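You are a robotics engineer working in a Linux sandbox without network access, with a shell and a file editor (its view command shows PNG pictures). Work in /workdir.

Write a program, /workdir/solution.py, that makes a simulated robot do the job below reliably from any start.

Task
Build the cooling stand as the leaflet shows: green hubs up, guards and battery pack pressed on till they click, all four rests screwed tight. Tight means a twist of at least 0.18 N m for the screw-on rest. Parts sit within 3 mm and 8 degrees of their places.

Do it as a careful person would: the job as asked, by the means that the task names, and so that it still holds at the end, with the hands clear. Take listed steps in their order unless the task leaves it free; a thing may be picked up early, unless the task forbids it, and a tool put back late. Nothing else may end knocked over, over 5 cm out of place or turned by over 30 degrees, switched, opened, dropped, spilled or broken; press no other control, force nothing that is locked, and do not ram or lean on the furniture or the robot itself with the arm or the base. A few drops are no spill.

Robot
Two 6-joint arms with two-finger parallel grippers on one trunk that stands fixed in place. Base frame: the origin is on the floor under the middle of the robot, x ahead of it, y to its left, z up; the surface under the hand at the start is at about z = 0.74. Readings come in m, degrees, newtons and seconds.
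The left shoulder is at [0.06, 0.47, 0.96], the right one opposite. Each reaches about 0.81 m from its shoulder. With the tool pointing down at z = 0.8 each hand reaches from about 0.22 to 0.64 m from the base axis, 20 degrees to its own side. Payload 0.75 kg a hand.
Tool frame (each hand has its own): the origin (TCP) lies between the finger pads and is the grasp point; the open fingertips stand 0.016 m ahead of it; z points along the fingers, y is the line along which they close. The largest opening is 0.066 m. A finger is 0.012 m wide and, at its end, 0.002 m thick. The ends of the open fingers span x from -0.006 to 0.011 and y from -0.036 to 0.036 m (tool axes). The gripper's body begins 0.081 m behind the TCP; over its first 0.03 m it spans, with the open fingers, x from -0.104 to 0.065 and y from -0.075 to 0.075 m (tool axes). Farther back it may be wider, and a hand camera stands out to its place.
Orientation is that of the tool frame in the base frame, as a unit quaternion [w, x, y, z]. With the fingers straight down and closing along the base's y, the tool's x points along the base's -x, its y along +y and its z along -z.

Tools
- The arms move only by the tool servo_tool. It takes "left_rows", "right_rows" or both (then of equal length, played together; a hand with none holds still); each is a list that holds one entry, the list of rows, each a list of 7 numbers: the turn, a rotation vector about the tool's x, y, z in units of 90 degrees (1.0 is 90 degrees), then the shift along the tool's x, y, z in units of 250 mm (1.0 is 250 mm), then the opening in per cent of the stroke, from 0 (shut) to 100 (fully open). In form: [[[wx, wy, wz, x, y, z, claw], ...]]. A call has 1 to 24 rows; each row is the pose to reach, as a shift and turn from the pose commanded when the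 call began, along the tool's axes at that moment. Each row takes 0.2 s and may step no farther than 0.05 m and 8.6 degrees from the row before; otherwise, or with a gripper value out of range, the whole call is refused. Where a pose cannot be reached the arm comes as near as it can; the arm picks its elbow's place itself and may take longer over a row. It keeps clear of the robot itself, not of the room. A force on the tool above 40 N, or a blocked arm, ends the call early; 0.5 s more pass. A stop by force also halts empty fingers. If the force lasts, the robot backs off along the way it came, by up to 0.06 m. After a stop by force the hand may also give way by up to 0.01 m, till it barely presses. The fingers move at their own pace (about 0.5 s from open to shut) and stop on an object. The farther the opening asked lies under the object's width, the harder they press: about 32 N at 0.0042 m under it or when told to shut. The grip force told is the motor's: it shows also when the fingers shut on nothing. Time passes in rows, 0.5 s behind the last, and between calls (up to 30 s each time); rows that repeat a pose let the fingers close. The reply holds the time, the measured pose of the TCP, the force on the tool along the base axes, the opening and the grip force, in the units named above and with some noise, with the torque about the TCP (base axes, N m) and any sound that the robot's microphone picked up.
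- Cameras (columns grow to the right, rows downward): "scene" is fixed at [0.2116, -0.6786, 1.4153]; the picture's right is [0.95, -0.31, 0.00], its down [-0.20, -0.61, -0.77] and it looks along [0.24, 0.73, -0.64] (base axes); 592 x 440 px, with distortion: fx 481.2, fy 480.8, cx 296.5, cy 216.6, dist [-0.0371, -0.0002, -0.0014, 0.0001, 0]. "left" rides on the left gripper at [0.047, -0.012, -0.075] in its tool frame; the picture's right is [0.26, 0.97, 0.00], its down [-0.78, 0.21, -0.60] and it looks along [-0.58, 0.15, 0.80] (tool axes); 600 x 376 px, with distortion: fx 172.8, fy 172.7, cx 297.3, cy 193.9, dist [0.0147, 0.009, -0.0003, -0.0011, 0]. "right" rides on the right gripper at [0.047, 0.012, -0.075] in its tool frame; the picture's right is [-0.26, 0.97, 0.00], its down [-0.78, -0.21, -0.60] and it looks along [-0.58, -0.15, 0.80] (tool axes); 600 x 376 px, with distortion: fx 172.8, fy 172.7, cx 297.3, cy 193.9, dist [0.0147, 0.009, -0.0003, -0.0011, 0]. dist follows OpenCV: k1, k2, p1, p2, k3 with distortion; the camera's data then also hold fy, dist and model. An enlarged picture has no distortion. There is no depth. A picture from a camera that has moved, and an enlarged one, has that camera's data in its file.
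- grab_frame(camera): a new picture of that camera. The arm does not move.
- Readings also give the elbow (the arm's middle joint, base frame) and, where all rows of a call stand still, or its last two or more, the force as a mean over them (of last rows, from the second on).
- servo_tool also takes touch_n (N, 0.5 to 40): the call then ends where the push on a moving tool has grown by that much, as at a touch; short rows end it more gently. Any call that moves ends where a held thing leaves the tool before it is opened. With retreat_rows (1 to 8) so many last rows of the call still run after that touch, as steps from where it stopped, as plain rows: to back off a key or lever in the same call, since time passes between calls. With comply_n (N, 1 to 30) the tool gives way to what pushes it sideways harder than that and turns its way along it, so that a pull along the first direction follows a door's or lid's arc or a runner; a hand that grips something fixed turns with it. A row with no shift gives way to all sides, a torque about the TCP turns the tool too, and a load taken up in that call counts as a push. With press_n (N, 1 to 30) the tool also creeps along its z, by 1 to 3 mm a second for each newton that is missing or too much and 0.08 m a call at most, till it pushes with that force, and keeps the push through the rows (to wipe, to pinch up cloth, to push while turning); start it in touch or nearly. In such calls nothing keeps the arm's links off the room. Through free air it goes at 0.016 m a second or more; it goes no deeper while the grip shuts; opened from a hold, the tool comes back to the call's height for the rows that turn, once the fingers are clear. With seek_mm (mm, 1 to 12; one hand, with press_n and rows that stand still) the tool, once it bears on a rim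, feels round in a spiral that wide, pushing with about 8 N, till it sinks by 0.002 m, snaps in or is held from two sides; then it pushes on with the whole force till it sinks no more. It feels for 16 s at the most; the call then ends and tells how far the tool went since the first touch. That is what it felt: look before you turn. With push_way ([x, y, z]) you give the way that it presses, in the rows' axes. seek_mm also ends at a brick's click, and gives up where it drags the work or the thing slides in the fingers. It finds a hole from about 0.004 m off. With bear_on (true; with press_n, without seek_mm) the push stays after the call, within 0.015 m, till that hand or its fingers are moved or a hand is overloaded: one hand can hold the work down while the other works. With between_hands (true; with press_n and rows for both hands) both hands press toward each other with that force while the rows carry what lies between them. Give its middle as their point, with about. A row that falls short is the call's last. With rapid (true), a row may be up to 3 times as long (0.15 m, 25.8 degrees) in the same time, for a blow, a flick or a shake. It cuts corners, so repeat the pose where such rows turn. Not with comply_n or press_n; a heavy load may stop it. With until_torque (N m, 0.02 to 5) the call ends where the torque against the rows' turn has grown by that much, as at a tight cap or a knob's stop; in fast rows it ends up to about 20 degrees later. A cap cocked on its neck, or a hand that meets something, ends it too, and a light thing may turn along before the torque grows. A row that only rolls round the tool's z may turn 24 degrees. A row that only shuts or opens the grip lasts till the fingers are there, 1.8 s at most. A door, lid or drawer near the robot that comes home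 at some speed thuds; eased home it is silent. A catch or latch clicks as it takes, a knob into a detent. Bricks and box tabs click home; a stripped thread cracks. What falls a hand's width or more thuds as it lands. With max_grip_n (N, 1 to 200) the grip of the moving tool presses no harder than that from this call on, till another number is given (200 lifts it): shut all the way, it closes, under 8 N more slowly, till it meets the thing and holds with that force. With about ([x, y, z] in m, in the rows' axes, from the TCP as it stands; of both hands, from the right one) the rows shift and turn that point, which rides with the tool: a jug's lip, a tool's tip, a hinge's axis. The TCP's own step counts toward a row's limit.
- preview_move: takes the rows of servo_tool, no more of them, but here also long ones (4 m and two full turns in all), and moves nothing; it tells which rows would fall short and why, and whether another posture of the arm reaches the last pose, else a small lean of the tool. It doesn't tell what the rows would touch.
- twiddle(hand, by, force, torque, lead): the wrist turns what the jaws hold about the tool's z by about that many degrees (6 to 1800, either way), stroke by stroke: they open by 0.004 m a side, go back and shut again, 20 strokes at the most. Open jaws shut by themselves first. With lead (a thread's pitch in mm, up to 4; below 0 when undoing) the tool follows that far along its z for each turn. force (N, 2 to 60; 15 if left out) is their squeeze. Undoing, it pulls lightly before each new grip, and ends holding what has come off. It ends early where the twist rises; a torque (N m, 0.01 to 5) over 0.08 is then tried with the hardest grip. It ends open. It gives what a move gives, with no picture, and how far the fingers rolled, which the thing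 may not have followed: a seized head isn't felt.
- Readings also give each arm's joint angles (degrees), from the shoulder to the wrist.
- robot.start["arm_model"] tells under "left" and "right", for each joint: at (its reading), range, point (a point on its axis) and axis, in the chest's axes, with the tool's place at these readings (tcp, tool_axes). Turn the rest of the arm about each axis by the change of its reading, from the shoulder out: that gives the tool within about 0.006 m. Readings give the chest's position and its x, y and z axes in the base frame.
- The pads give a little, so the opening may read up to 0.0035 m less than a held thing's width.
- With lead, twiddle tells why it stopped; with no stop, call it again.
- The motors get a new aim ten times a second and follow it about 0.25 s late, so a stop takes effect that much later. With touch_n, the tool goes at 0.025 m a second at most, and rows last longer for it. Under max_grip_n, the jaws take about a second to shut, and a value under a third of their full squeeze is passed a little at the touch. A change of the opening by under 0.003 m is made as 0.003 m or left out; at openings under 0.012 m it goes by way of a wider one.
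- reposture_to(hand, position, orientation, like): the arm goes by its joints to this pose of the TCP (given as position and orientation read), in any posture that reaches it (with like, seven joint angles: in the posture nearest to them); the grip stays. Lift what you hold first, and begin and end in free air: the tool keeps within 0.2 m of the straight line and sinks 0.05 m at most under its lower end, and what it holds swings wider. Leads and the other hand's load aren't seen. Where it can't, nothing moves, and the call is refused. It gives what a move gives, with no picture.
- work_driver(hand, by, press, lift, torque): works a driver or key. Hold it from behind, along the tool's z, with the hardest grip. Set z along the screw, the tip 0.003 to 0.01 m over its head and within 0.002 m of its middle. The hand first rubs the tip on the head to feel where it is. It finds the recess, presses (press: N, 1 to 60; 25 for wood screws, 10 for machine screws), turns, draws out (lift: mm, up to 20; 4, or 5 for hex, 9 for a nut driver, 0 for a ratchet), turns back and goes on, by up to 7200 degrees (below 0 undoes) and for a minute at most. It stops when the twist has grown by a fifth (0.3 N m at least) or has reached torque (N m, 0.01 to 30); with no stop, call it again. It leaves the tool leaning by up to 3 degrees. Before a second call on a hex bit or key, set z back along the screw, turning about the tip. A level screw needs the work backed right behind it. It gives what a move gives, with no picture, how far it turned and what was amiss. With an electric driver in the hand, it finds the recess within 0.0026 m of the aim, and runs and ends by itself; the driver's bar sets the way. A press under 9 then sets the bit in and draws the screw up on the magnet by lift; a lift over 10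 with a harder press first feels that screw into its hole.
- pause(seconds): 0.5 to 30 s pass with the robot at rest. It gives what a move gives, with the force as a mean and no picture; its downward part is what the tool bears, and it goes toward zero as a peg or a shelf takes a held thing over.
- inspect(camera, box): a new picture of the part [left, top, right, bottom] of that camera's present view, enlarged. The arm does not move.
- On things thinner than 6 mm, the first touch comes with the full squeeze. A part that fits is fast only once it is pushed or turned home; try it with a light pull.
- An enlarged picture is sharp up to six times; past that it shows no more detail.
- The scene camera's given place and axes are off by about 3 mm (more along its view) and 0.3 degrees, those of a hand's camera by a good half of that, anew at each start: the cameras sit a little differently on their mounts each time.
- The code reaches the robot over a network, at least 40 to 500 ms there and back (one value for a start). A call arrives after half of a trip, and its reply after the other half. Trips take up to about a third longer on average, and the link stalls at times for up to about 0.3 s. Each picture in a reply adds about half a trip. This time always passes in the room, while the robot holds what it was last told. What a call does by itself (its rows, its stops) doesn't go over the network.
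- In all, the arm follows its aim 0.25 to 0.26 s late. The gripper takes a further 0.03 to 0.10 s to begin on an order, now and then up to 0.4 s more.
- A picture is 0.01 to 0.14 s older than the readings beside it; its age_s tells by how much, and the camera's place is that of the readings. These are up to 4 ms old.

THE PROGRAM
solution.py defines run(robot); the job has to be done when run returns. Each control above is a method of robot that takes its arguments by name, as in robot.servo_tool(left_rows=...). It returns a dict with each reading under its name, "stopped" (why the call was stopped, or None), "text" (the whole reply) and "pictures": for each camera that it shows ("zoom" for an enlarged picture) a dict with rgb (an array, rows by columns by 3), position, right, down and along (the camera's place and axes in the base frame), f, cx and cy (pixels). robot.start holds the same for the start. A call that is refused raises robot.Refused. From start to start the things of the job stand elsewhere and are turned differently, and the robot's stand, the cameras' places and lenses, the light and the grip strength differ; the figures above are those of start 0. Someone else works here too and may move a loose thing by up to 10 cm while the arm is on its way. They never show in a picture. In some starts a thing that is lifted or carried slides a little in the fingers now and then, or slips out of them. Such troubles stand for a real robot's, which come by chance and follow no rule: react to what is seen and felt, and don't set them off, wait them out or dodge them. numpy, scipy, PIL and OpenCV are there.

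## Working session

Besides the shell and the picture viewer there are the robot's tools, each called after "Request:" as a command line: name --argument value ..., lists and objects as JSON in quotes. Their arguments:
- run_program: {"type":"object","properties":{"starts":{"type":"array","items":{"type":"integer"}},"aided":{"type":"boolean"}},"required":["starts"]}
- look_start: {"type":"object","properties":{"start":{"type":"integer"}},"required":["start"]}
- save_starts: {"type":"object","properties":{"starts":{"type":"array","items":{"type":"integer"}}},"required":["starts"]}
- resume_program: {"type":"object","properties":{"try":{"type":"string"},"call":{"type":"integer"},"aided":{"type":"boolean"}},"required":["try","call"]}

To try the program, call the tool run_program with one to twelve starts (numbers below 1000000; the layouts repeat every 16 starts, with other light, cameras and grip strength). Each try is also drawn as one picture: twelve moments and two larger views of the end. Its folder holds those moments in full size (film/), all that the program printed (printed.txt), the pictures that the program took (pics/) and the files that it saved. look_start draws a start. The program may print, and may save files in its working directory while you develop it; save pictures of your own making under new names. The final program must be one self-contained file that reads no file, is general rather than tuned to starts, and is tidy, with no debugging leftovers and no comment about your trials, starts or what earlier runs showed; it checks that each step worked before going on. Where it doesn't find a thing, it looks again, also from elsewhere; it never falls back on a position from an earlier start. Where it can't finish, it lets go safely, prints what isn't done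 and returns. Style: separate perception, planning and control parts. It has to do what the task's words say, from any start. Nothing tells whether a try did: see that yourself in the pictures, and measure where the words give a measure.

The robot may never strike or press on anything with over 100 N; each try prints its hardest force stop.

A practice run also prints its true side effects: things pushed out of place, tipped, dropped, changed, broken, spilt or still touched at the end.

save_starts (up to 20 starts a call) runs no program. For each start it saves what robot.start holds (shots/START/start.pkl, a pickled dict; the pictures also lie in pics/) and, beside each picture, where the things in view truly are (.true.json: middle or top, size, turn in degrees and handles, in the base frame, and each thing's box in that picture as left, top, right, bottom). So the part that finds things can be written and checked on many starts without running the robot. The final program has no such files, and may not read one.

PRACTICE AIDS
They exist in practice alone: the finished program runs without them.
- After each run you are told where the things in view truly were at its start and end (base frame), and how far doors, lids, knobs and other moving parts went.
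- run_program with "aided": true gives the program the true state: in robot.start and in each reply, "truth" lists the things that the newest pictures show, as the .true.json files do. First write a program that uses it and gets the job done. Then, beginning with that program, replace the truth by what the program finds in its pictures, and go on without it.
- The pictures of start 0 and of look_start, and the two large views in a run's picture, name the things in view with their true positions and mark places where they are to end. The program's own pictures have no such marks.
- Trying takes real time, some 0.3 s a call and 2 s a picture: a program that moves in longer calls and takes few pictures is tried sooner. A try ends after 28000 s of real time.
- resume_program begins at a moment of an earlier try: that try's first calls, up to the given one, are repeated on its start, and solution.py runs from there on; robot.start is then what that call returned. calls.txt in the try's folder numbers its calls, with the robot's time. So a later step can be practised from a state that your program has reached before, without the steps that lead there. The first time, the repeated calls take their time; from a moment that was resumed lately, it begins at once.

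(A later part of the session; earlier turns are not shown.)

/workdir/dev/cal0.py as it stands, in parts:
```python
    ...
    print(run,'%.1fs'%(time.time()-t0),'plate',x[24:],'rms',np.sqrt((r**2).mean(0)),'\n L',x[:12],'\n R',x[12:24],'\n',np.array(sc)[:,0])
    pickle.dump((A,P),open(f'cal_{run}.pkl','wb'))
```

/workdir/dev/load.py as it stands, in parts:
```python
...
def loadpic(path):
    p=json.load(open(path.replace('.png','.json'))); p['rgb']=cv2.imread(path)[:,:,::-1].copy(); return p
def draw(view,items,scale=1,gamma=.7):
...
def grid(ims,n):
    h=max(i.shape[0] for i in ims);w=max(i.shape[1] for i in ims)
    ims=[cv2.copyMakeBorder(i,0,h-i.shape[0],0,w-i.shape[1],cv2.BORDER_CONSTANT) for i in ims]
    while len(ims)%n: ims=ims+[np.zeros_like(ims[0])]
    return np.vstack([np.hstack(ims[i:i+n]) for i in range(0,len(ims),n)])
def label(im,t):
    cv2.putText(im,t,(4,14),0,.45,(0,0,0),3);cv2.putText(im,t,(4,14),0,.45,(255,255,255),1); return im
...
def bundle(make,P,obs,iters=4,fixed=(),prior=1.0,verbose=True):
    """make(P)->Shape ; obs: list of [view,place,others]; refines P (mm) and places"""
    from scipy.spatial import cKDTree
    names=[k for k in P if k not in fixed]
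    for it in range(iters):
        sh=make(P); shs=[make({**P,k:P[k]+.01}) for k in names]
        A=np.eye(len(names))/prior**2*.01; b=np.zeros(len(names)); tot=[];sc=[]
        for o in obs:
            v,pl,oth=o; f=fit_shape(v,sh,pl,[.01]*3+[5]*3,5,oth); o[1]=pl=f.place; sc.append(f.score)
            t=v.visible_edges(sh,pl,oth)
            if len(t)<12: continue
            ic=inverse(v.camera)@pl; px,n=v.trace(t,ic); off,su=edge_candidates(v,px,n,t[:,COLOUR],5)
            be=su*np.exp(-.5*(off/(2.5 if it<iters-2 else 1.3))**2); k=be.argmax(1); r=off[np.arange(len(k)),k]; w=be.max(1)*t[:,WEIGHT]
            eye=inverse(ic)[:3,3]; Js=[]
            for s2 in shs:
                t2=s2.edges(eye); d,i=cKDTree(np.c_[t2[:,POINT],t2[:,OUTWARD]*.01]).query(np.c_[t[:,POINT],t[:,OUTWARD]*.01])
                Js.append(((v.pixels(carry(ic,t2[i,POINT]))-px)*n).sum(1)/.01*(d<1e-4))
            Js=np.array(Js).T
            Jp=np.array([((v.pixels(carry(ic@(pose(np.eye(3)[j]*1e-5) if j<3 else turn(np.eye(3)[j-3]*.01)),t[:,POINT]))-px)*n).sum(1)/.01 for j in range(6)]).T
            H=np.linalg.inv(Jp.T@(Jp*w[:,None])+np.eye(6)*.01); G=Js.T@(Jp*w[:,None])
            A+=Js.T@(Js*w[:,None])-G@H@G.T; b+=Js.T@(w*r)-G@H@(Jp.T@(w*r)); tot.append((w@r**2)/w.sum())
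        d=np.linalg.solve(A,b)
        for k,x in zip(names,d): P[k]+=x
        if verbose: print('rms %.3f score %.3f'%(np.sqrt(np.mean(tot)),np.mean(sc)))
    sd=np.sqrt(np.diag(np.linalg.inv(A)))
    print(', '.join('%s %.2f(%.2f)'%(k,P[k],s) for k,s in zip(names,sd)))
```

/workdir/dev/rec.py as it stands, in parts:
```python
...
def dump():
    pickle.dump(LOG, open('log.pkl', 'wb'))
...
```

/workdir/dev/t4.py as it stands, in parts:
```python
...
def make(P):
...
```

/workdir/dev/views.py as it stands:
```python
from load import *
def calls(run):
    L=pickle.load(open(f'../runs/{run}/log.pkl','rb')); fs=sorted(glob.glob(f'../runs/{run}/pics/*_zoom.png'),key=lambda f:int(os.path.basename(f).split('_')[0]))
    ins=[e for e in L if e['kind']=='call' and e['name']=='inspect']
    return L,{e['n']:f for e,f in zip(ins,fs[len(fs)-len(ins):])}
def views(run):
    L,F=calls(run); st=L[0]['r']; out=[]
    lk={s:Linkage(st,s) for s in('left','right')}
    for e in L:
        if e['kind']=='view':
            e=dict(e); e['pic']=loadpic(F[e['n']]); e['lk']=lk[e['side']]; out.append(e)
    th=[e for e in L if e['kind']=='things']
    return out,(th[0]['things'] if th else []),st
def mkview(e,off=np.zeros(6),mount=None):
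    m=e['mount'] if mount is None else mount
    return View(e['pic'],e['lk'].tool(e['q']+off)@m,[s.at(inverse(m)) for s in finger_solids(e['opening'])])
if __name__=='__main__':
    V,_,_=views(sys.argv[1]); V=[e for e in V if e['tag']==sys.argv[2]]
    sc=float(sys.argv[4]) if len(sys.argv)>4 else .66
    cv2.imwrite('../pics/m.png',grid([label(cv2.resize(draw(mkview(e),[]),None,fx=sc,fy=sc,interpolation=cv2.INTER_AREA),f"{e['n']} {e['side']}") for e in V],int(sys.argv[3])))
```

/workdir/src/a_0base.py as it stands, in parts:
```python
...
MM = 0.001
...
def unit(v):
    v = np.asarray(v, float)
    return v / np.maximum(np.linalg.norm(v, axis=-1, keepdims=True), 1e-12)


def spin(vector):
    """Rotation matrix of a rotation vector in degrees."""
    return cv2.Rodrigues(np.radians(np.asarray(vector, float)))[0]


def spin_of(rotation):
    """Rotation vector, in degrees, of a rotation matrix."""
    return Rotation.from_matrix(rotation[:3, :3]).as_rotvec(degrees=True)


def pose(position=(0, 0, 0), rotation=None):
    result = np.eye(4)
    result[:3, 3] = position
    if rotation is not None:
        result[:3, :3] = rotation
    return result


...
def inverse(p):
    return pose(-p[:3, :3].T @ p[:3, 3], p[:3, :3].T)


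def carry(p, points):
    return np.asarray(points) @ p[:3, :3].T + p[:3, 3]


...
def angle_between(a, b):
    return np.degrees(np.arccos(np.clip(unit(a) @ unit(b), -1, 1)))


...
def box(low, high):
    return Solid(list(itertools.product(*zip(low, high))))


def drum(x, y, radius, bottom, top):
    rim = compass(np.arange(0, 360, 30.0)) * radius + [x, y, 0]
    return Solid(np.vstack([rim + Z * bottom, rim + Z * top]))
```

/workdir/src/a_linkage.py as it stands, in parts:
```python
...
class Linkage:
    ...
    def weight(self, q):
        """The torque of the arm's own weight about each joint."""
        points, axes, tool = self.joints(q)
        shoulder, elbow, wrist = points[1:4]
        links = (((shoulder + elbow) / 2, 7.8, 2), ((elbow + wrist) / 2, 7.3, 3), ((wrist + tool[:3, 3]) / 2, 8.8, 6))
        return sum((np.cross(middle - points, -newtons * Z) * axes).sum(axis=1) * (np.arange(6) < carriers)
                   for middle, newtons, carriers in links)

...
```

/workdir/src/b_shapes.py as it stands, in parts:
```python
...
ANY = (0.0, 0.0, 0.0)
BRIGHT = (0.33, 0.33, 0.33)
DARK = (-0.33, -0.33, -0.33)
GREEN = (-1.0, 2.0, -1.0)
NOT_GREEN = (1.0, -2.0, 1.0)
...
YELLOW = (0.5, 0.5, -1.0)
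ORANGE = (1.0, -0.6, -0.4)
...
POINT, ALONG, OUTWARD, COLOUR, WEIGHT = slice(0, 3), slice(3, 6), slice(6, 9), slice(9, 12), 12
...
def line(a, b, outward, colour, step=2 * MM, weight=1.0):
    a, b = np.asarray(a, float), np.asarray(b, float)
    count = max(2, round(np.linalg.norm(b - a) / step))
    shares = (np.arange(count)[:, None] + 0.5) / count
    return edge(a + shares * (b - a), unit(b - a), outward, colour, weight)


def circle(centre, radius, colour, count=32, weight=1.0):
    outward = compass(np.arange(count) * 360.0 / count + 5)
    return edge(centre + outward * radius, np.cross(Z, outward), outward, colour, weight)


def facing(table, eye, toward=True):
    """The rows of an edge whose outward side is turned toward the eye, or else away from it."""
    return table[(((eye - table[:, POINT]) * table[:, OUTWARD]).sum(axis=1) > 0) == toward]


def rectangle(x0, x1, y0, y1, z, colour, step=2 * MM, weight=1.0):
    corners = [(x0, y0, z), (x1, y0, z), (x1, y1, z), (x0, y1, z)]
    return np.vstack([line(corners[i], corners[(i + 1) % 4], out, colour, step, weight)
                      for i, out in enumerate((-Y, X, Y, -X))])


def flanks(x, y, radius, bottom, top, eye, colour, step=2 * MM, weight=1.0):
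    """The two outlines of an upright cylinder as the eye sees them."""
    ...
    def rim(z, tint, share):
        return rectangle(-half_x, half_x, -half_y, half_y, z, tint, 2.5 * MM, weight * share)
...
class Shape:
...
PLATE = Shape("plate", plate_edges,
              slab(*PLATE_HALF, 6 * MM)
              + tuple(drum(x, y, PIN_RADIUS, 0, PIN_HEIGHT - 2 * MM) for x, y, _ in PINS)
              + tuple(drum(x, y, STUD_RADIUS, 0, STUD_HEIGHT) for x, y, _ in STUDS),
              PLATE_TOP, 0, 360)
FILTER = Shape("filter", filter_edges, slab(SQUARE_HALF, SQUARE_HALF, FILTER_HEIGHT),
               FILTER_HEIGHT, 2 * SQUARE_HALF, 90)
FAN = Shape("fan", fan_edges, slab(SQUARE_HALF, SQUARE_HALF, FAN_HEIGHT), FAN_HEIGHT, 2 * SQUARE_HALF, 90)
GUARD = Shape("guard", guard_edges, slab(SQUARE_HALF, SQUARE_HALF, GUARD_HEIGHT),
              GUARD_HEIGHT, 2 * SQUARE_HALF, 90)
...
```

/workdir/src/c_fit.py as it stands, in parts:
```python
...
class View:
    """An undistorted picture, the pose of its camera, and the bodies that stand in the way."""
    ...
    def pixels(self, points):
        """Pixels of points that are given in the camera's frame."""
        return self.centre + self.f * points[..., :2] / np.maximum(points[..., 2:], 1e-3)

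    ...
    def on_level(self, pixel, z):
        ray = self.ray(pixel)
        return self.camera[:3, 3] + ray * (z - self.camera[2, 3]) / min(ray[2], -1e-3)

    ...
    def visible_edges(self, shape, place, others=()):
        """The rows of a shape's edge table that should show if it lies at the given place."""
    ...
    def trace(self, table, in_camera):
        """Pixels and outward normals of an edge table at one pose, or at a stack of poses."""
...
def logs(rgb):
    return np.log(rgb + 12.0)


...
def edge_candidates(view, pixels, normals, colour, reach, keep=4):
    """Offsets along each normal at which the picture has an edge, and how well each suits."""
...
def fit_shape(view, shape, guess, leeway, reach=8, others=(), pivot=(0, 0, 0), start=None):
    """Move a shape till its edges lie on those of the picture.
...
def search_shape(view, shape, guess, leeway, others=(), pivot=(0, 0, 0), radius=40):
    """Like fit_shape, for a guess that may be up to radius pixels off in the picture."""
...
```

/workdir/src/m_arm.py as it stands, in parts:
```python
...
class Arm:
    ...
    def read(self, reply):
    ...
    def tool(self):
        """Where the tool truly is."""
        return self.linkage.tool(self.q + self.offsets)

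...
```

```bash
cd /workdir/dev && python3 - <<'E'
import re
s=open('cal0.py').read()
s=s.replace("pickle.dump((A,P),","pickle.dump((A,P,[({k:v for k,v in e.items() if k!='pic'},pc) for e,pc in S],P0),")
open('cal0.py','w').write(s)
E
python3 cal0.py 016_start1 017_start{4,7,8,9,13,15} >/dev/null; cat > cal1.py <<'E'
from views import *
RUNS=['016_start1']+[f'017_start{i}' for i in(4,7,8,9,13,15)]
def solve(S,P0,sig,sag=np.zeros(6),w=[.5,.5,.5,.12,.12,.12],scale=0):
    G=[e['lk'].weight(e['q']) for e,_ in S]
    def res(x,raw=False):
        A={sd:(x[k:k+6],pose(x[k+6:k+9]*MM,spin(x[k+9:k+12]))) for sd,k in(('left',0),('right',12))}; P=P0@pose(x[24:27]*MM,spin(Z*x[27])); out=[]
        for (e,pc),g in zip(S,G):
            pc=pose(pc[:3,3]*(1+x[33]*.01),pc[:3,:3])
            off,dm=A[e['side']]; T=e['lk'].tool(e['q']+off+np.r_[0,x[28:32],0]*g); E=T@e['mount']@dm@pc@inverse(P); c=T[:3,3]
            out.append(np.r_[(carry(E,c)-c)/MM,spin_of(E)])
        out=np.array(out)
        return out if raw else np.r_[(out/w).ravel(),x/sig]
    r=least_squares(res,np.zeros(34),loss='soft_l1',f_scale=2,xtol=1e-4,ftol=1e-4)
    return r.x,res(r.x,True)
if __name__=='__main__':
  for name,tail in(('pinned',[.3,.3,.3,.3]+[1e-4]*6),('pinned+sag',[.3,.3,.3,.3,.5,.5,1,1,1e-4,1])):
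    print(name); R=[]
    for run in RUNS:
        A,P,S,P0=pickle.load(open(f'cal_{run}.pkl','rb'))
        x,r=solve(S,P0,np.r_[np.tile([3]*5+[5]+[2]*3+[.25]*3,2),tail]); R.append(r)
        print(run[4:].ljust(8),'rms',np.sqrt((r**2).mean(0)),'L',x[:9],'R',x[12:21],x[28:] if 'sag' in name else '')
    print(np.mean(R,0).T)
E
python3 cal1.py
```

```text
pinned
start1   rms [0.45 0.27 0.35 0.09 0.1  0.08] L [-0.62  0.17 -0.12  1.18 -0.24  0.42  0.89  2.57  2.29] R [-0.88  0.55 -0.96  1.59  1.88 -1.55  0.22 -0.63 -0.09] 
start4   rms [0.58 0.59 0.65 0.09 0.12 0.21] L [ 0.5  -1.78  2.43 -4.23 -3.95 -1.22  0.96  0.12 -0.67] R [ 1.02  0.44 -0.43 -3.47 -0.09 -3.94  0.93  0.28 -1.52] 
start7   rms [0.47 0.26 0.35 0.05 0.11 0.06] L [-1.55  0.15 -0.31  3.26 -0.68 -0.56  0.94  0.87  2.26] R [-0.86 -0.42  0.38  2.7  -0.22  0.84  1.26  1.04  3.47] 
start8   rms [0.41 0.36 0.42 0.18 0.12 0.17] L [-0.23  1.37 -1.88  2.04  3.07 -2.72 -1.63  1.72 -0.94] R [ 0.29  0.55 -0.81 -1.47  1.77 -1.6  -2.38  1.03  1.03] 
start9   rms [0.51 0.28 0.34 0.07 0.17 0.09] L [ 1.75 -0.28  0.41 -4.28  0.14  0.16  0.21  1.27 -1.51] R [ 0.39  0.27 -0.44 -1.11  0.33 -2.63 -0.28  0.97 -2.26] 
start13  rms [0.51 0.28 0.53 0.1  0.1  0.12] L [-0.49  0.13 -0.02  0.62 -0.57 -2.48  0.49  1.6   1.18] R [-0.4  -0.29  0.32  1.77 -0.38 -2.53  1.2   0.26 -2.1 ] 
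start15  rms [0.49 0.38 0.29 0.17 0.2  0.14] L [ 0.41  0.73 -1.12 -0.21  2.15 -0.71 -1.52 -1.23 -0.32] R [-0.04  0.52 -1.16 -0.35  2.01 -2.76 -1.38  1.07 -1.97] 
[[-0.69  0.01  0.09 -0.11  0.06  0.12  0.27 -1.03 -0.04  0.42 -0.63  0.11  0.12  0.3 ]
 [-0.1   0.11 -0.23  0.14  0.19 -0.03 -0.12  0.01  0.18 -0.41 -0.08 -0.04 -0.01  0.14]
 [-0.32  0.15  0.32 -0.13 -0.21  0.   -0.06 -0.24  0.16  0.19 -0.22 -0.19  0.3  -0.25]
 [ 0.06 -0.04  0.08  0.05 -0.01 -0.09 -0.04 -0.03  0.01  0.11 -0.06  0.15 -0.05  0.01]
 [-0.15 -0.05  0.07 -0.03  0.12 -0.03 -0.03 -0.15 -0.01  0.06 -0.16 -0.02  0.17 -0.08]
 [ 0.02  0.01  0.05  0.03  0.01 -0.09  0.03 -0.02 -0.06  0.02 -0.    0.11 -0.17 -0.03]]
pinned+sag
start1   rms [0.37 0.22 0.31 0.09 0.11 0.07] L [-0.61 -0.13  0.47  1.18 -0.27  0.42  0.89  2.7   2.15] R [-0.88  0.22 -0.37  1.59  1.87 -1.56  0.2  -0.41 -0.36] [ 0.05 -0.19 -0.19 -0.14  0.   -0.19]
start4   rms [0.54 0.61 0.52 0.09 0.13 0.19] L [ 0.51 -2.73  3.19 -4.24 -3.88 -1.22  0.94  0.15 -0.83] R [ 1.02 -1.04  0.53 -3.47 -0.03 -3.94  0.94  0.16 -1.35] [ 0.15 -0.23  0.23 -0.12  0.    0.1 ]
start7   rms [0.46 0.27 0.31 0.05 0.11 0.06] L [-1.55  0.19 -0.23  3.26 -0.68 -0.56  0.93  0.82  2.49] R [-0.85 -0.37  0.43  2.7  -0.21  0.84  1.27  1.07  3.65] [ 0.   -0.04  0.02  0.06  0.   -0.23]
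start8   rms [0.38 0.35 0.43 0.19 0.13 0.17] L [-0.21  1.05 -1.12  2.04  3.09 -2.7  -1.58  1.77 -1.43] R [ 0.26  0.2   0.01 -1.47  1.78 -1.63 -2.43  1.06  0.47] [ 0.03 -0.2  -0.08  0.05  0.    0.44]
start9   rms [0.46 0.26 0.24 0.09 0.17 0.07] L [ 1.74 -0.8   0.66 -4.27  0.09  0.14  0.25  1.43 -1.41] R [ 0.38 -0.33 -0.2  -1.11  0.29 -2.64 -0.28  1.29 -2.36] [ 0.09 -0.1  -0.28 -0.13  0.   -0.41]
start13  rms [0.46 0.28 0.5  0.09 0.07 0.11] L [-0.47 -0.21 -0.06  0.61 -0.67 -2.46  0.46  1.73  1.44] R [-0.39 -0.74  0.14  1.75 -0.42 -2.51  1.2   0.64 -2.26] [ 0.08 -0.01 -0.41 -0.26 -0.   -0.52]
start15  rms [0.45 0.35 0.33 0.22 0.19 0.1 ] L [ 0.43  0.58 -0.66 -0.21  2.09 -0.73 -1.5  -0.94 -0.89] R [-0.08  0.37 -0.74 -0.35  1.98 -2.84 -1.4   1.44 -2.76] [ 0.03 -0.14 -0.47 -0.11  0.    0.08]
[[-0.54 -0.02  0.11  0.01  0.03  0.11  0.09 -0.98 -0.02  0.4  -0.54  0.14  0.11  0.21]
 [-0.22  0.1  -0.2   0.05  0.2  -0.    0.03  0.05  0.15 -0.39  0.   -0.06  0.02  0.04]
 [ 0.04  0.04  0.21 -0.11 -0.19  0.01 -0.11 -0.04  0.05  0.07 -0.23 -0.16  0.32 -0.28]
 [ 0.03 -0.04  0.09  0.03  0.03 -0.12 -0.01 -0.01 -0.    0.11 -0.03  0.19 -0.09 -0.01]
 [-0.18 -0.04  0.06 -0.06  0.1   0.01 -0.01 -0.17 -0.01  0.06 -0.2   0.01  0.12 -0.06]
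 [ 0.03  0.01  0.05  0.03 -0.02 -0.06  0.03 -0.02 -0.06  0.02 -0.    0.09 -0.15 -0.03]]
```

```bash
cd /workdir/dev && cat > hov0.py <<'E'
from views import *
RUNS=['016_start1']+[f'017_start{i}' for i in(4,7,8,9,13,15)]
SH={'dust filter':FILTER,'quiet case fan':FAN,'finger guard':GUARD}
out={}; ims=[]
for run in RUNS:
    A,P,S,P0=pickle.load(open(f'cal_{run}.pkl','rb')); V,th,st=views(run); E=P@inverse(P0)
    for e in V:
        if e['tag']!='hover' or e['thing']['name'] not in SH: continue
        t=e['thing']; sh=SH[t['name']]; off,dm=A[e['side']]; v=mkview(e,off,e['mount']@dm)
        g=E@pose([*t['centre'][:2],t['centre'][2]+sh.height/2],spin(Z*t['yaw']))
        f=search_shape(v,sh,g,[.01,.01,.01,10,10,10],radius=60); f=fit_shape(v,sh,f.place,[.01,.01,.01,10,10,10],4)
        d=inverse(g)@f.place; tilt=angle_between(f.place[:3,2],Z)
        out.setdefault(sh.name,[]).append([*((f.place[:3,3]-g[:3,3])/MM),tilt,t['tilt'],spin_of(d)[2],f.score,f.place[2,3]/MM,t['foot_top_z'][1]/MM,*(f.spread[:3]/MM),f.spread[3]])
        if t['tilt']: ims.append(label(cv2.resize(draw(v,[(sh,f.place)]),None,fx=.6,fy=.6,interpolation=cv2.INTER_AREA),f"{t['tilt']} {tilt:.0f} {f.score:.2f}"))
for k,a in out.items():
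    a=np.array(a); fl=a[a[:,4]==0]; print(k,len(fl),'mean',fl.mean(0),'\n     sd',fl.std(0),'minscore',fl[:,6].min(), 'dz',(fl[:,7]-fl[:,8]).mean(),(fl[:,7]-fl[:,8]).std()); print(a[a[:,4]>0][:,:9])
cv2.imwrite('../pics/m.png',grid(ims,4))
print([ (t['name'],t['size']) for t in th][:18:3],[(t['name'],t['size']) for t in th if 'att' in t['name']])
E
python3 hov0.py
```

```text
filter 21 mean [  0.53  -0.05   1.67   0.64   0.    -0.11   0.95 760.89 760.43   0.09   0.08   0.31   0.58] 
     sd [0.55 0.94 0.46 0.19 0.   0.2  0.02 2.35 2.56 0.02 0.02 0.02 0.11] minscore 0.912627670768642 dz 0.4621120647840912 0.5594079744002651
[]
fan 12 mean [  0.43  -0.66   1.08   1.48   0.     0.2    0.85 765.95 766.     0.08   0.09   0.29   0.62] 
     sd [0.48 0.78 1.75 1.99 0.   0.25 0.08 4.87 3.32 0.02 0.02 0.03 0.24] minscore 0.6021582445145867 dz -0.0506031146530006 1.6507666458491252
[[  1.1    1.9   -0.06  28.32  28.     0.26   0.75 765.04 777.  ]
 [  2.61   2.09   1.93  23.78  23.    -0.76   0.78 766.16 774.  ]
 [  4.81  -0.67   2.65  13.98  14.    -0.73   0.89 762.88 767.  ]
 [  1.05   0.21   0.38  13.89  13.    -0.34   0.85 761.81 769.  ]
 [  1.79  -0.56  -0.18  11.12  11.    -0.99   0.81 761.25 768.  ]
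 [  0.87  -0.01  -1.38  10.43  10.    -0.86   0.83 760.05 767.  ]
 [  1.13   0.44   0.33  12.13  12.    -0.16   0.84 760.59 769.  ]
 [ -0.8   -1.59   0.96  11.79  12.     0.15   0.87 761.75 768.  ]
 [ -0.69  -1.43  -5.24   5.19  16.     1.03   0.33 757.24 770.  ]]
guard 19 mean [  0.51  -0.68   1.56   0.68   0.    -0.01   0.92 757.61 757.21   0.09   0.08   0.3    0.62] 
     sd [1.07 0.77 0.75 0.19 0.   0.35 0.01 5.83 5.58 0.02 0.02 0.01 0.11] minscore 0.8856963367887193 dz 0.4016518859874024 0.957437074761078
[[  0.94  -0.1   -0.03  14.52  14.    -1.07   0.94 756.03 766.  ]
 [ -0.28  -1.49   0.75  15.63  15.    -0.12   0.91 756.34 764.  ]]
[('stand plate', [0.31, 0.15, 0.064]), ('dust filter', [0.05, 0.05, 0.009]), ('quiet case fan', [0.05, 0.05, 0.015]), ('spacer post', [0.022, 0.021, 0.038]), ('finger guard', [0.05, 0.05, 0.009]), ('screw-on rest', [0.03, 0.03, 0.017])] []
```

```bash
cd /workdir/dev && python3 - <<'E'
from load import *
ims=[]
for n in (16,20,23,28,33,36):
    p=loadpic(f'../runs/008_start0/pics/{n:03d}_zoom.png'); ims.append(label(cv2.resize(draw(View(p),[]),None,fx=.8,fy=.8,interpolation=cv2.INTER_AREA),str(n)))
cv2.imwrite('../pics/m.png',grid(ims,3))
E
grep -h -A12 -i batt ../shots/*/pics/*.true.json | head -40 | tr -d ' \n' | cut -c1-900
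```

```text
(no output)
```

View /workdir/pics/m.png

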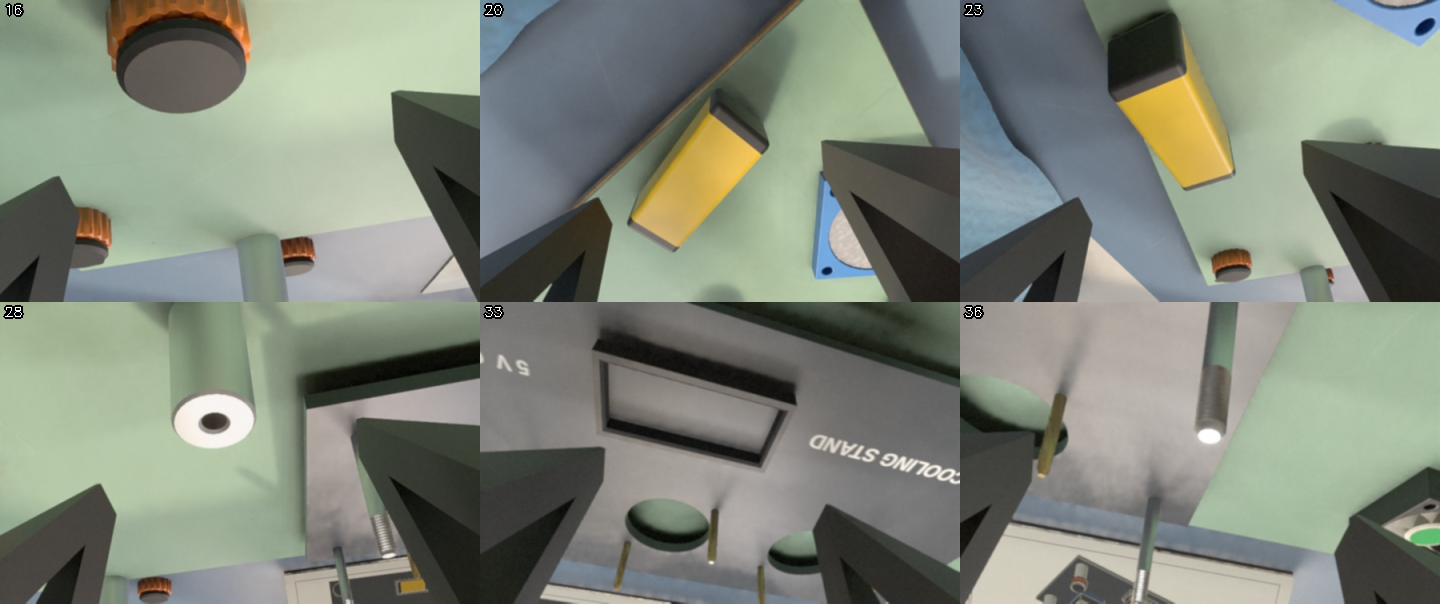

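```bash
cd /workdir/dev && python3 - <<'E'
from views import *
ims=[]
for run in ('017_start7','017_start8','017_start9','017_start4','017_start13','017_start15'):
    V,th,st=views(run); k=0
    for e in V:
        if e['tag']=='hover' and 'post' in e['thing']['name']:
            t=e['thing']
            if t['centre'][2]<.755 or (k==0): ims.append(label(draw(mkview(e),[])[40:340,130:470].copy(),f"{run[4:]} {t['centre']}")); k+=t['centre'][2]>.755
    for e in V:
        if e['tag']=='hover' and 'rest' in e['thing']['name'] and run[-1] in '785': ims.append(label(draw(mkview(e),[])[40:340,130:470].copy(),f"{run[4:]}")); break
cv2.imwrite('../pics/m.png',grid(ims,4))
E
```

```text
(no output)
```

View /workdir/pics/m.png

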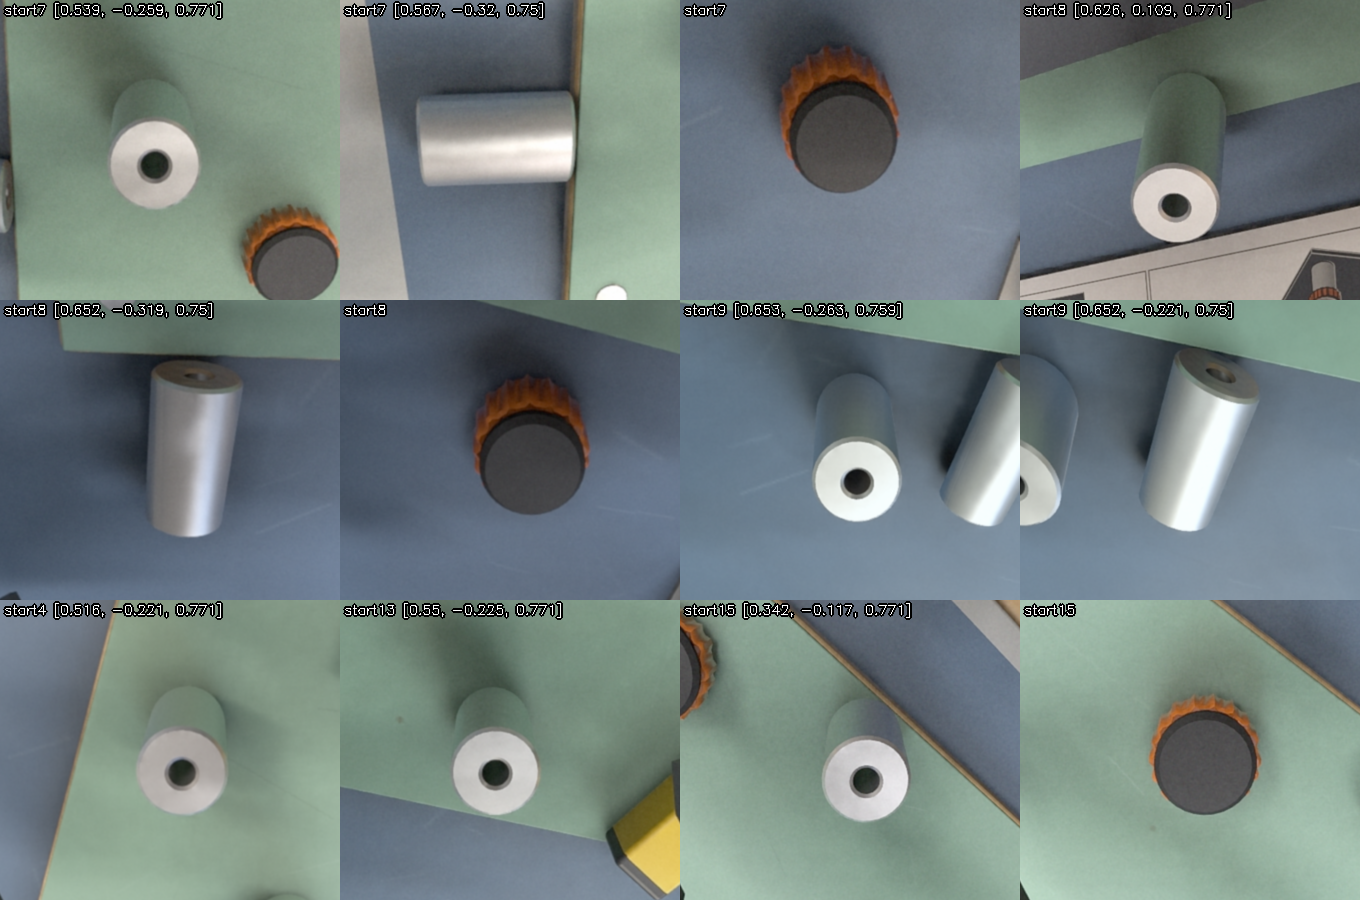

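```bash
cd /workdir/dev && cat > dim0.py <<'E'
from views import *
RUNS=['016_start1']+[f'017_start{i}' for i in(4,7,8,9,13,15)]
PALE=(1.3,-.8,0); NOT_ORANGE=(-1,.6,.4)
def mkpost(P):
    p={k:v*MM for k,v in P.items()}
    def edges(eye):
        return np.vstack([facing(circle((0,0,0),p['rf'],PALE,36),eye,False),facing(circle((0,0,0),p['rn'],PALE,36),eye),circle((0,0,0),p['bore'],DARK,16),
          flanks(0,0,p['R'],-p['H']+MM,-2*MM,eye,ANY,3*MM,.5),facing(circle((0,0,-p['H']),p['Rb'],ANY,24,.4),eye)])
    return Shape('post',edges,(drum(0,0,p['R'],-p['H'],0),),p['H'],2*p['R'],0)
def mkrest(P):
    p={k:v*MM for k,v in P.items()}
    def edges(eye):
        return np.vstack([facing(circle((0,0,-1.2*MM),p['rf'],DARK,40),eye,False),facing(circle((0,0,0),p['rt'],BRIGHT,40,.5),eye),facing(circle((0,0,-p['cap']),p['rc'],NOT_ORANGE,40),eye),
          flanks(0,0,p['R'],-p['H']+MM,-p['cap']-MM,eye,ORANGE,1.5*MM,.5),facing(circle((0,0,-p['H']),p['Rb'],ORANGE,30,.5),eye)])
    return Shape('rest',edges,(drum(0,0,p['rc'],-p['cap'],0),drum(0,0,p['R']-MM,-p['H'],-p['cap'])),p['H'],2*p['R'],0)
obs={'post':[],'rest':[]}
PP=dict(rf=10.5,rn=10,bore=3.8,R=10.7,H=38,Rb=10.7); PR=dict(rf=13.3,rt=12.3,cap=5,rc=13.3,R=15,H=17,Rb=14.5)
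for run in RUNS:
    A,P,S,P0=pickle.load(open(f'cal_{run}.pkl','rb')); V,th,st=views(run); E=P@inverse(P0)
    for e in V:
        if e['tag']!='hover': continue
        t=e['thing']; k=t['name'].split()[-1]
        if k not in obs or t['tilt']>3: continue
        off,dm=A[e['side']]; v=mkview(e,off,e['mount']@dm); sh=mkpost(PP) if k=='post' else mkrest(PR)
        g=E@pose([*t['centre'][:2],t['foot_top_z'][1]]); f=search_shape(v,sh,g,[.01,.01,.0002,.1,.1,.01],radius=40); obs[k].append([v,f.place,(),g])
def bundle2(make,P,obs,fixed=()):
    global fit_shape
    import load
    f0=load.fit_shape; names=[k for k in P if k not in fixed]
    from scipy.spatial import cKDTree
    for it in range(5):
        sh=make(P); shs=[make({**P,k:P[k]+.01}) for k in names]; A=np.eye(len(names))*.01; b=np.zeros(len(names)); sc=[]
        for o in obs:
            v,pl,oth,g=o; f=fit_shape(v,sh,g,[.01,.01,.00003,.03,.03,.01],6,start=pl); o[1]=pl=f.place; sc.append(f.score)
            t=v.visible_edges(sh,pl); ic=inverse(v.camera)@pl; px,n=v.trace(t,ic); off,su=edge_candidates(v,px,n,t[:,COLOUR],7)
            be=su*np.exp(-.5*(off/(4 if it<2 else 1.6))**2); k=be.argmax(1); r=off[np.arange(len(k)),k]; w=be.max(1)*t[:,WEIGHT]; eye=inverse(ic)[:3,3]; Js=[]
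            for s2 in shs:
                t2=s2.edges(eye); d,i=cKDTree(np.c_[t2[:,POINT],t2[:,OUTWARD]*.01]).query(np.c_[t[:,POINT],t[:,OUTWARD]*.01]); Js.append(((v.pixels(carry(ic,t2[i,POINT]))-px)*n).sum(1)/.01*(d<1e-4))
            Js=np.array(Js).T; Jp=np.array([((v.pixels(carry(ic@pose(np.eye(3)[j]*1e-5),t[:,POINT]))-px)*n).sum(1)/.01 for j in range(2)]).T
            H=np.linalg.inv(Jp.T@(Jp*w[:,None])+np.eye(2)*.01); G=Js.T@(Jp*w[:,None]); A+=Js.T@(Js*w[:,None])-G@H@G.T; b+=Js.T@(w*r)-G@H@(Jp.T@(w*r))
        for k,x in zip(names,np.linalg.solve(A,b)): P[k]+=x
    print(np.mean(sc),np.min(sc),', '.join('%s %.2f(%.2f)'%(k,P[k],s) for k,s in zip(names,np.sqrt(np.diag(np.linalg.inv(A))))))
    print('xy err',np.mean([o[1][:2,3]-o[3][:2,3] for o in obs],0)/MM,np.std([o[1][:2,3]-o[3][:2,3] for o in obs],0)/MM)
bundle2(mkpost,PP,obs['post'],('H',)); bundle2(mkrest,PR,obs['rest'],('H',))
ims=[draw(o[0],[(mkpost(PP),o[1])],2)[200:600,400:800] for o in obs['post'][::7]]+[draw(o[0],[(mkrest(PR),o[1])],2)[150:550,400:800] for o in obs['rest'][::4]]
cv2.imwrite('../pics/m.png',grid(ims,4))
E
python3 dim0.py
```

```text
0.7977322330024518 0.6726055440924666 rf 10.26(0.01), rn 10.35(0.02), bore 4.07(0.01), R 10.07(0.03), Rb 11.16(0.03)
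xy err [0.85 0.51] [1.43 0.85]
0.91090931152747 0.8470159231881109 rf 13.48(0.02), rt 12.03(0.03), cap 3.89(0.18), rc 13.50(0.04), R 14.96(0.03), Rb 14.33(0.04)
xy err [0.92 0.7 ] [1.39 0.98]
```

View /workdir/pics/m.png

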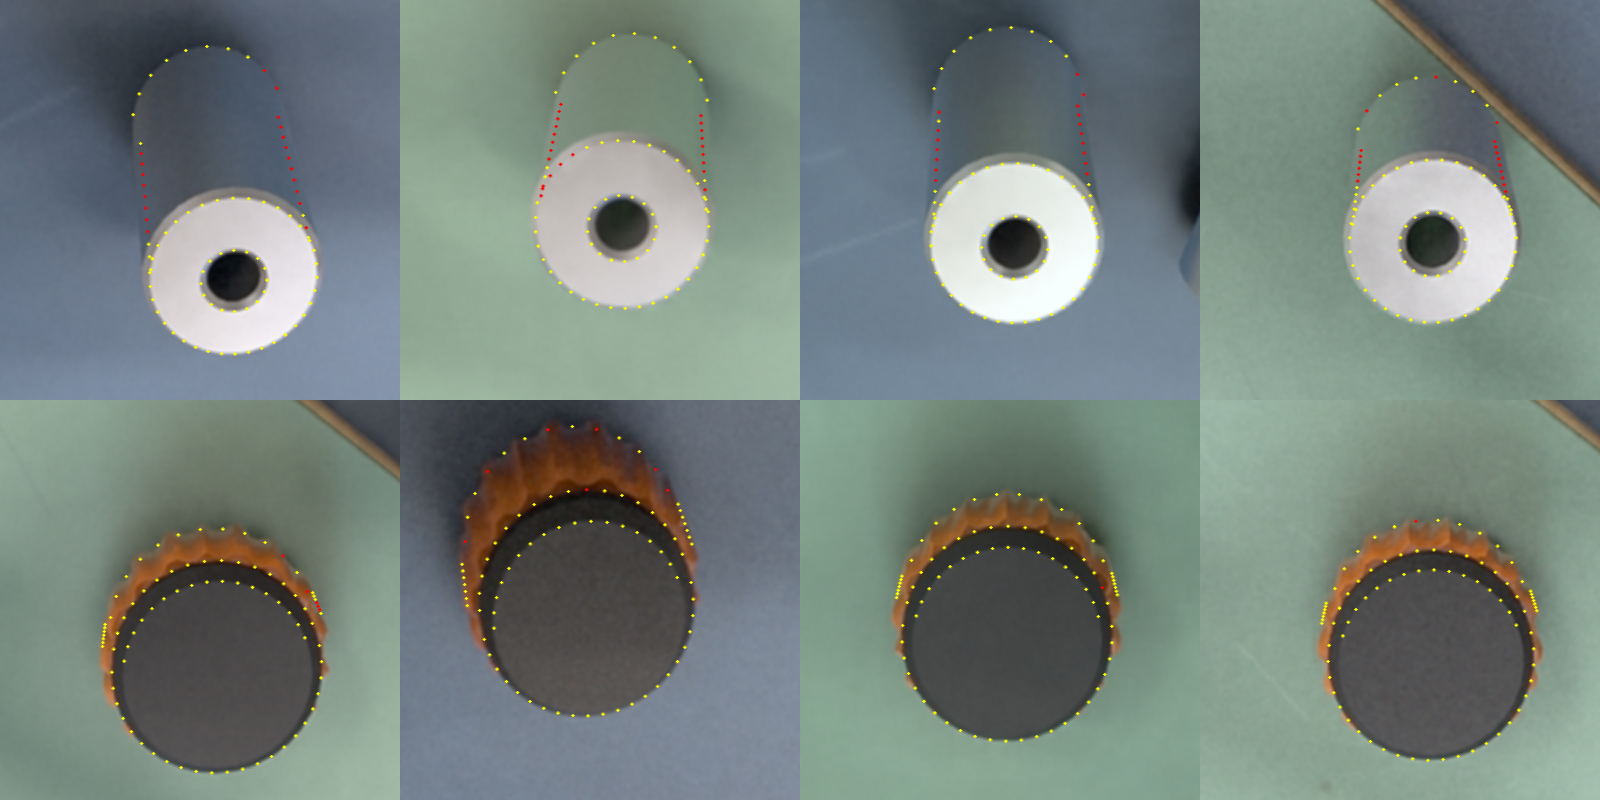

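```bash
cd /workdir/dev && cat > dim1.py <<'E'
from views import *
def mkbat(P):
    p={k:v*MM for k,v in P.items()}
    def edges(eye):
        a=np.radians(np.arange(0,360,7.5)+3.75); out=np.c_[np.cos(a),0*a,np.sin(a)]
        corner=np.sign(out)*[p['w']-p['r'],0,p['h']/2-p['r']]-Z*p['h']/2; rim=corner+out*p['r']
        front=((eye-rim)*out).sum(1)>0; E=[]
        for i in np.flatnonzero(front!=np.roll(front,1)):
            E.append(line(rim[i]-Y*(p['y']-MM),rim[i]+Y*(p['y']-MM),out[i],YELLOW))
        for s in(1,-1):
            for a,b,n in (((-1,0),(1,0),Z),((-1,-1),(1,-1),-Z),((1,0),(1,-1),X),((-1,0),(-1,-1),-X)):
                a,b=[np.array([u*p['w'],0,v*p['h']]) for u,v in(a,b)]; d=unit(b-a)*p['r']; a,b=a+d,b-d
                shows=(eye-a)@n>0; endshows=s*eye[1]>p['L']
                if shows: E.append(line(a+s*Y*p['y'],b+s*Y*p['y'],s*Y,YELLOW))
                if shows!=endshows:
                    o=s*Y*(p['L']-p['c'])-n*p['c']; E.append(line(a+o,b+o,n if endshows else s*Y,DARK,weight=.7))
        return np.vstack(E)
    return Shape('battery',edges,(box((-p['w']+MM,-p['L']+MM,-p['h']+MM),(p['w']-MM,p['L']-MM,-MM)),),p['h'],2*p['w'],180)
if __name__=='__main__':
  P=dict(w=11,h=21,r=2,y=23.5,L=27.5,c=.5)
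  obs=[]
  for n in(20,23):
    v=View(loadpic(f'../runs/008_start0/pics/{n:03d}_zoom.png')); y=(logs(v.rgb)@YELLOW>.7).astype(np.uint8); k,lab,stt,cen=cv2.connectedComponentsWithStats(y); i=1+stt[1:,4].argmax()
    c=v.on_level(cen[i],.772); best=max((search_shape(v,mkbat(P),pose(c,spin(Z*a)),[.01,.01,.01,5,5,15],radius=30) for a in range(0,180,15)),key=lambda f:f.score); print(best.score,best.place[:3,3]); obs.append([v,best.place,()])
  bundle(mkbat,P,obs,iters=6,fixed=('w',),verbose=False)
  ims=[draw(o[0],[(mkbat(P),o[1])],1) for o in obs]
  for run in ['016_start1']+[f'017_start{i}' for i in(4,7,8,9,13,15)]:
    A,PL,S,P0=pickle.load(open(f'cal_{run}.pkl','rb')); V,th,st=views(run)
    for e in V:
        off,dm=A[e['side']]; v=mkview(e,off,e['mount']@dm); y=(logs(v.rgb)@YELLOW>.7).astype(np.uint8); k,lab,stt,cen=cv2.connectedComponentsWithStats(y)
        if k<2 or stt[1:,4].max()<500: continue
        i=1+stt[1:,4].argmax(); c=v.on_level(cen[i],.768)
        if c[0]>.67 and c[1]>-.1: continue
        b=max((fit_shape(v,mkbat(P),pose(c,spin(Z*a)),[.01,.01,.02,3,3,15],8) for a in range(0,180,15)),key=lambda f:f.score)
        if b.score>.7 and b.count>40: print(run,e['n'],'%.2f'%b.score,b.place[:3,3]/MM,b.spread[2]/MM,'camz',v.camera[2,3].round(3),'tilt %.0f'%angle_between(b.place[:3,2],Z))
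  cv2.imwrite('../pics/m.png',grid(ims,2))
E
python3 dim1.py
```

```text
0.8979013224955245 [ 0.4  -0.32  0.77]
0.8951415102247829 [ 0.4  -0.32  0.77]
h 20.70(0.43), r 2.73(0.46), y 23.19(0.27), L 27.61(0.37), c 0.65(0.13)
016_start1 22 0.86 [ 603.88 -217.28  775.72] 2.4811197509283556 camz 0.944 tilt 1
017_start8 47 0.79 [ 348.81 -298.06  777.1 ] 4.412684808181961 camz 1.023 tilt 1
017_start8 51 0.93 [ 347.09 -293.81  776.51] 3.373266277529719 camz 1.023 tilt 1
017_start13 22 0.89 [ 554.37 -149.83  774.72] 2.4294644137912984 camz 0.946 tilt 1
017_start13 48 0.91 [ 557.28 -156.77  780.38] 2.9367017397212614 camz 1.028 tilt 0
017_start15 42 0.78 [ 349.82 -322.08  775.92] 4.277500780266333 camz 1.029 tilt 0
017_start15 46 0.98 [ 346.97 -315.38  780.1 ] 2.6314836103930217 camz 1.03 tilt 0
```

```bash
cd /workdir/dev && cat > dim2.py <<'E'
from views import *
RUNS=['016_start1']+[f'017_start{i}' for i in(4,7,8,9,13,15)]
def mk(P):
    p={k:v*MM for k,v in P.items()}
    def edges(eye):
        (hx,hy)=p['hx'],p['hy']; x=p['x']; fx,fy,ix,iy=p['fx'],p['fy'],p['ix'],p['iy']
        E=[facing(rectangle(-hx,hx,-hy,hy,0,NOT_GREEN,5*MM),eye,False),facing(rectangle(-hx,hx,-hy,hy,0,BRIGHT,5*MM,.5),eye),
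           facing(rectangle(x-fx,x+fx,-fy,fy,0,DARK,3*MM),eye),facing(rectangle(x-fx,x+fx,-fy,fy,p['h'],BRIGHT,3*MM),eye),
           facing(rectangle(x-ix,x+ix,-iy,iy,0,BRIGHT,3*MM),eye,False),facing(rectangle(x-ix,x+ix,-iy,iy,p['h2'],DARK,3*MM),eye,False)]
        for k in(1,0,-1):
            bay=np.array([p['bx'],k*p['by'],0]); E+=[facing(circle(bay,p['R'],GREEN),eye),facing(circle(bay,p['R'],DARK),eye,False)]
            for s in(1,-1):
                a,b=bay[:2]+np.array([-s,s])*p['po']; E+=[flanks(a,b,p['pr'],2*MM,26.4*MM,eye,YELLOW),circle((a,b,p['ph']),1.1*MM,BRIGHT,6,.6)]
        for a,b in itertools.product((p['sx'],-p['sx']),(p['sy'],-p['sy'])):
            E+=[flanks(a,b,p['sr'],2*MM,46*MM,eye,ANY,3*MM),circle((a,b,p['sh']),2*MM,BRIGHT,8)]
        return np.vstack(E)
    return Shape('plate',edges,PLATE.solids,0,0,360)
P=dict(hx=75,hy=155,x=-44,fx=14.3,fy=30.8,ix=11.8,iy=28.3,h=6,h2=5,bx=24,by=78,R=21.85,po=20,pr=1.85,ph=29.4,sx=56,sy=136,sr=2.8,sh=48.3)
obs=[]
for run in RUNS[:4]:
    A,PL,S,P0=pickle.load(open(f'cal_{run}.pkl','rb')); V,th,st=views(run); V={e['n']:e for e in V}
    for e,pc in S:
        off,dm=A[e['side']]; v=mkview(V[e['n']],off,e['mount']@dm); obs.append([v,v.camera@pc,()])
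bundle(mk,P,obs,iters=4,fixed=('by',))
cv2.imwrite('../pics/m.png',grid([draw(o[0],[(mk(P),o[1])],1.3) for o in obs[:14:4]],2))
E
python3 dim2.py
```

```text
rms 0.616 score 0.865
rms 0.471 score 0.902
rms 0.343 score 0.901
rms 0.337 score 0.902
hx 75.03(0.03), hy 154.99(0.03), x -44.42(5.77), fx 14.87(5.77), fy 31.25(0.03), ix 11.24(5.77), iy 28.47(0.05), h 6.50(0.05), h2 6.22(0.05), bx 23.95(0.02), R 21.80(0.01), po 20.02(0.01), pr 1.80(0.01), ph 29.20(0.05), sx 56.04(0.03), sy 136.01(0.02), sr 2.77(0.01), sh 48.14(0.06)
```

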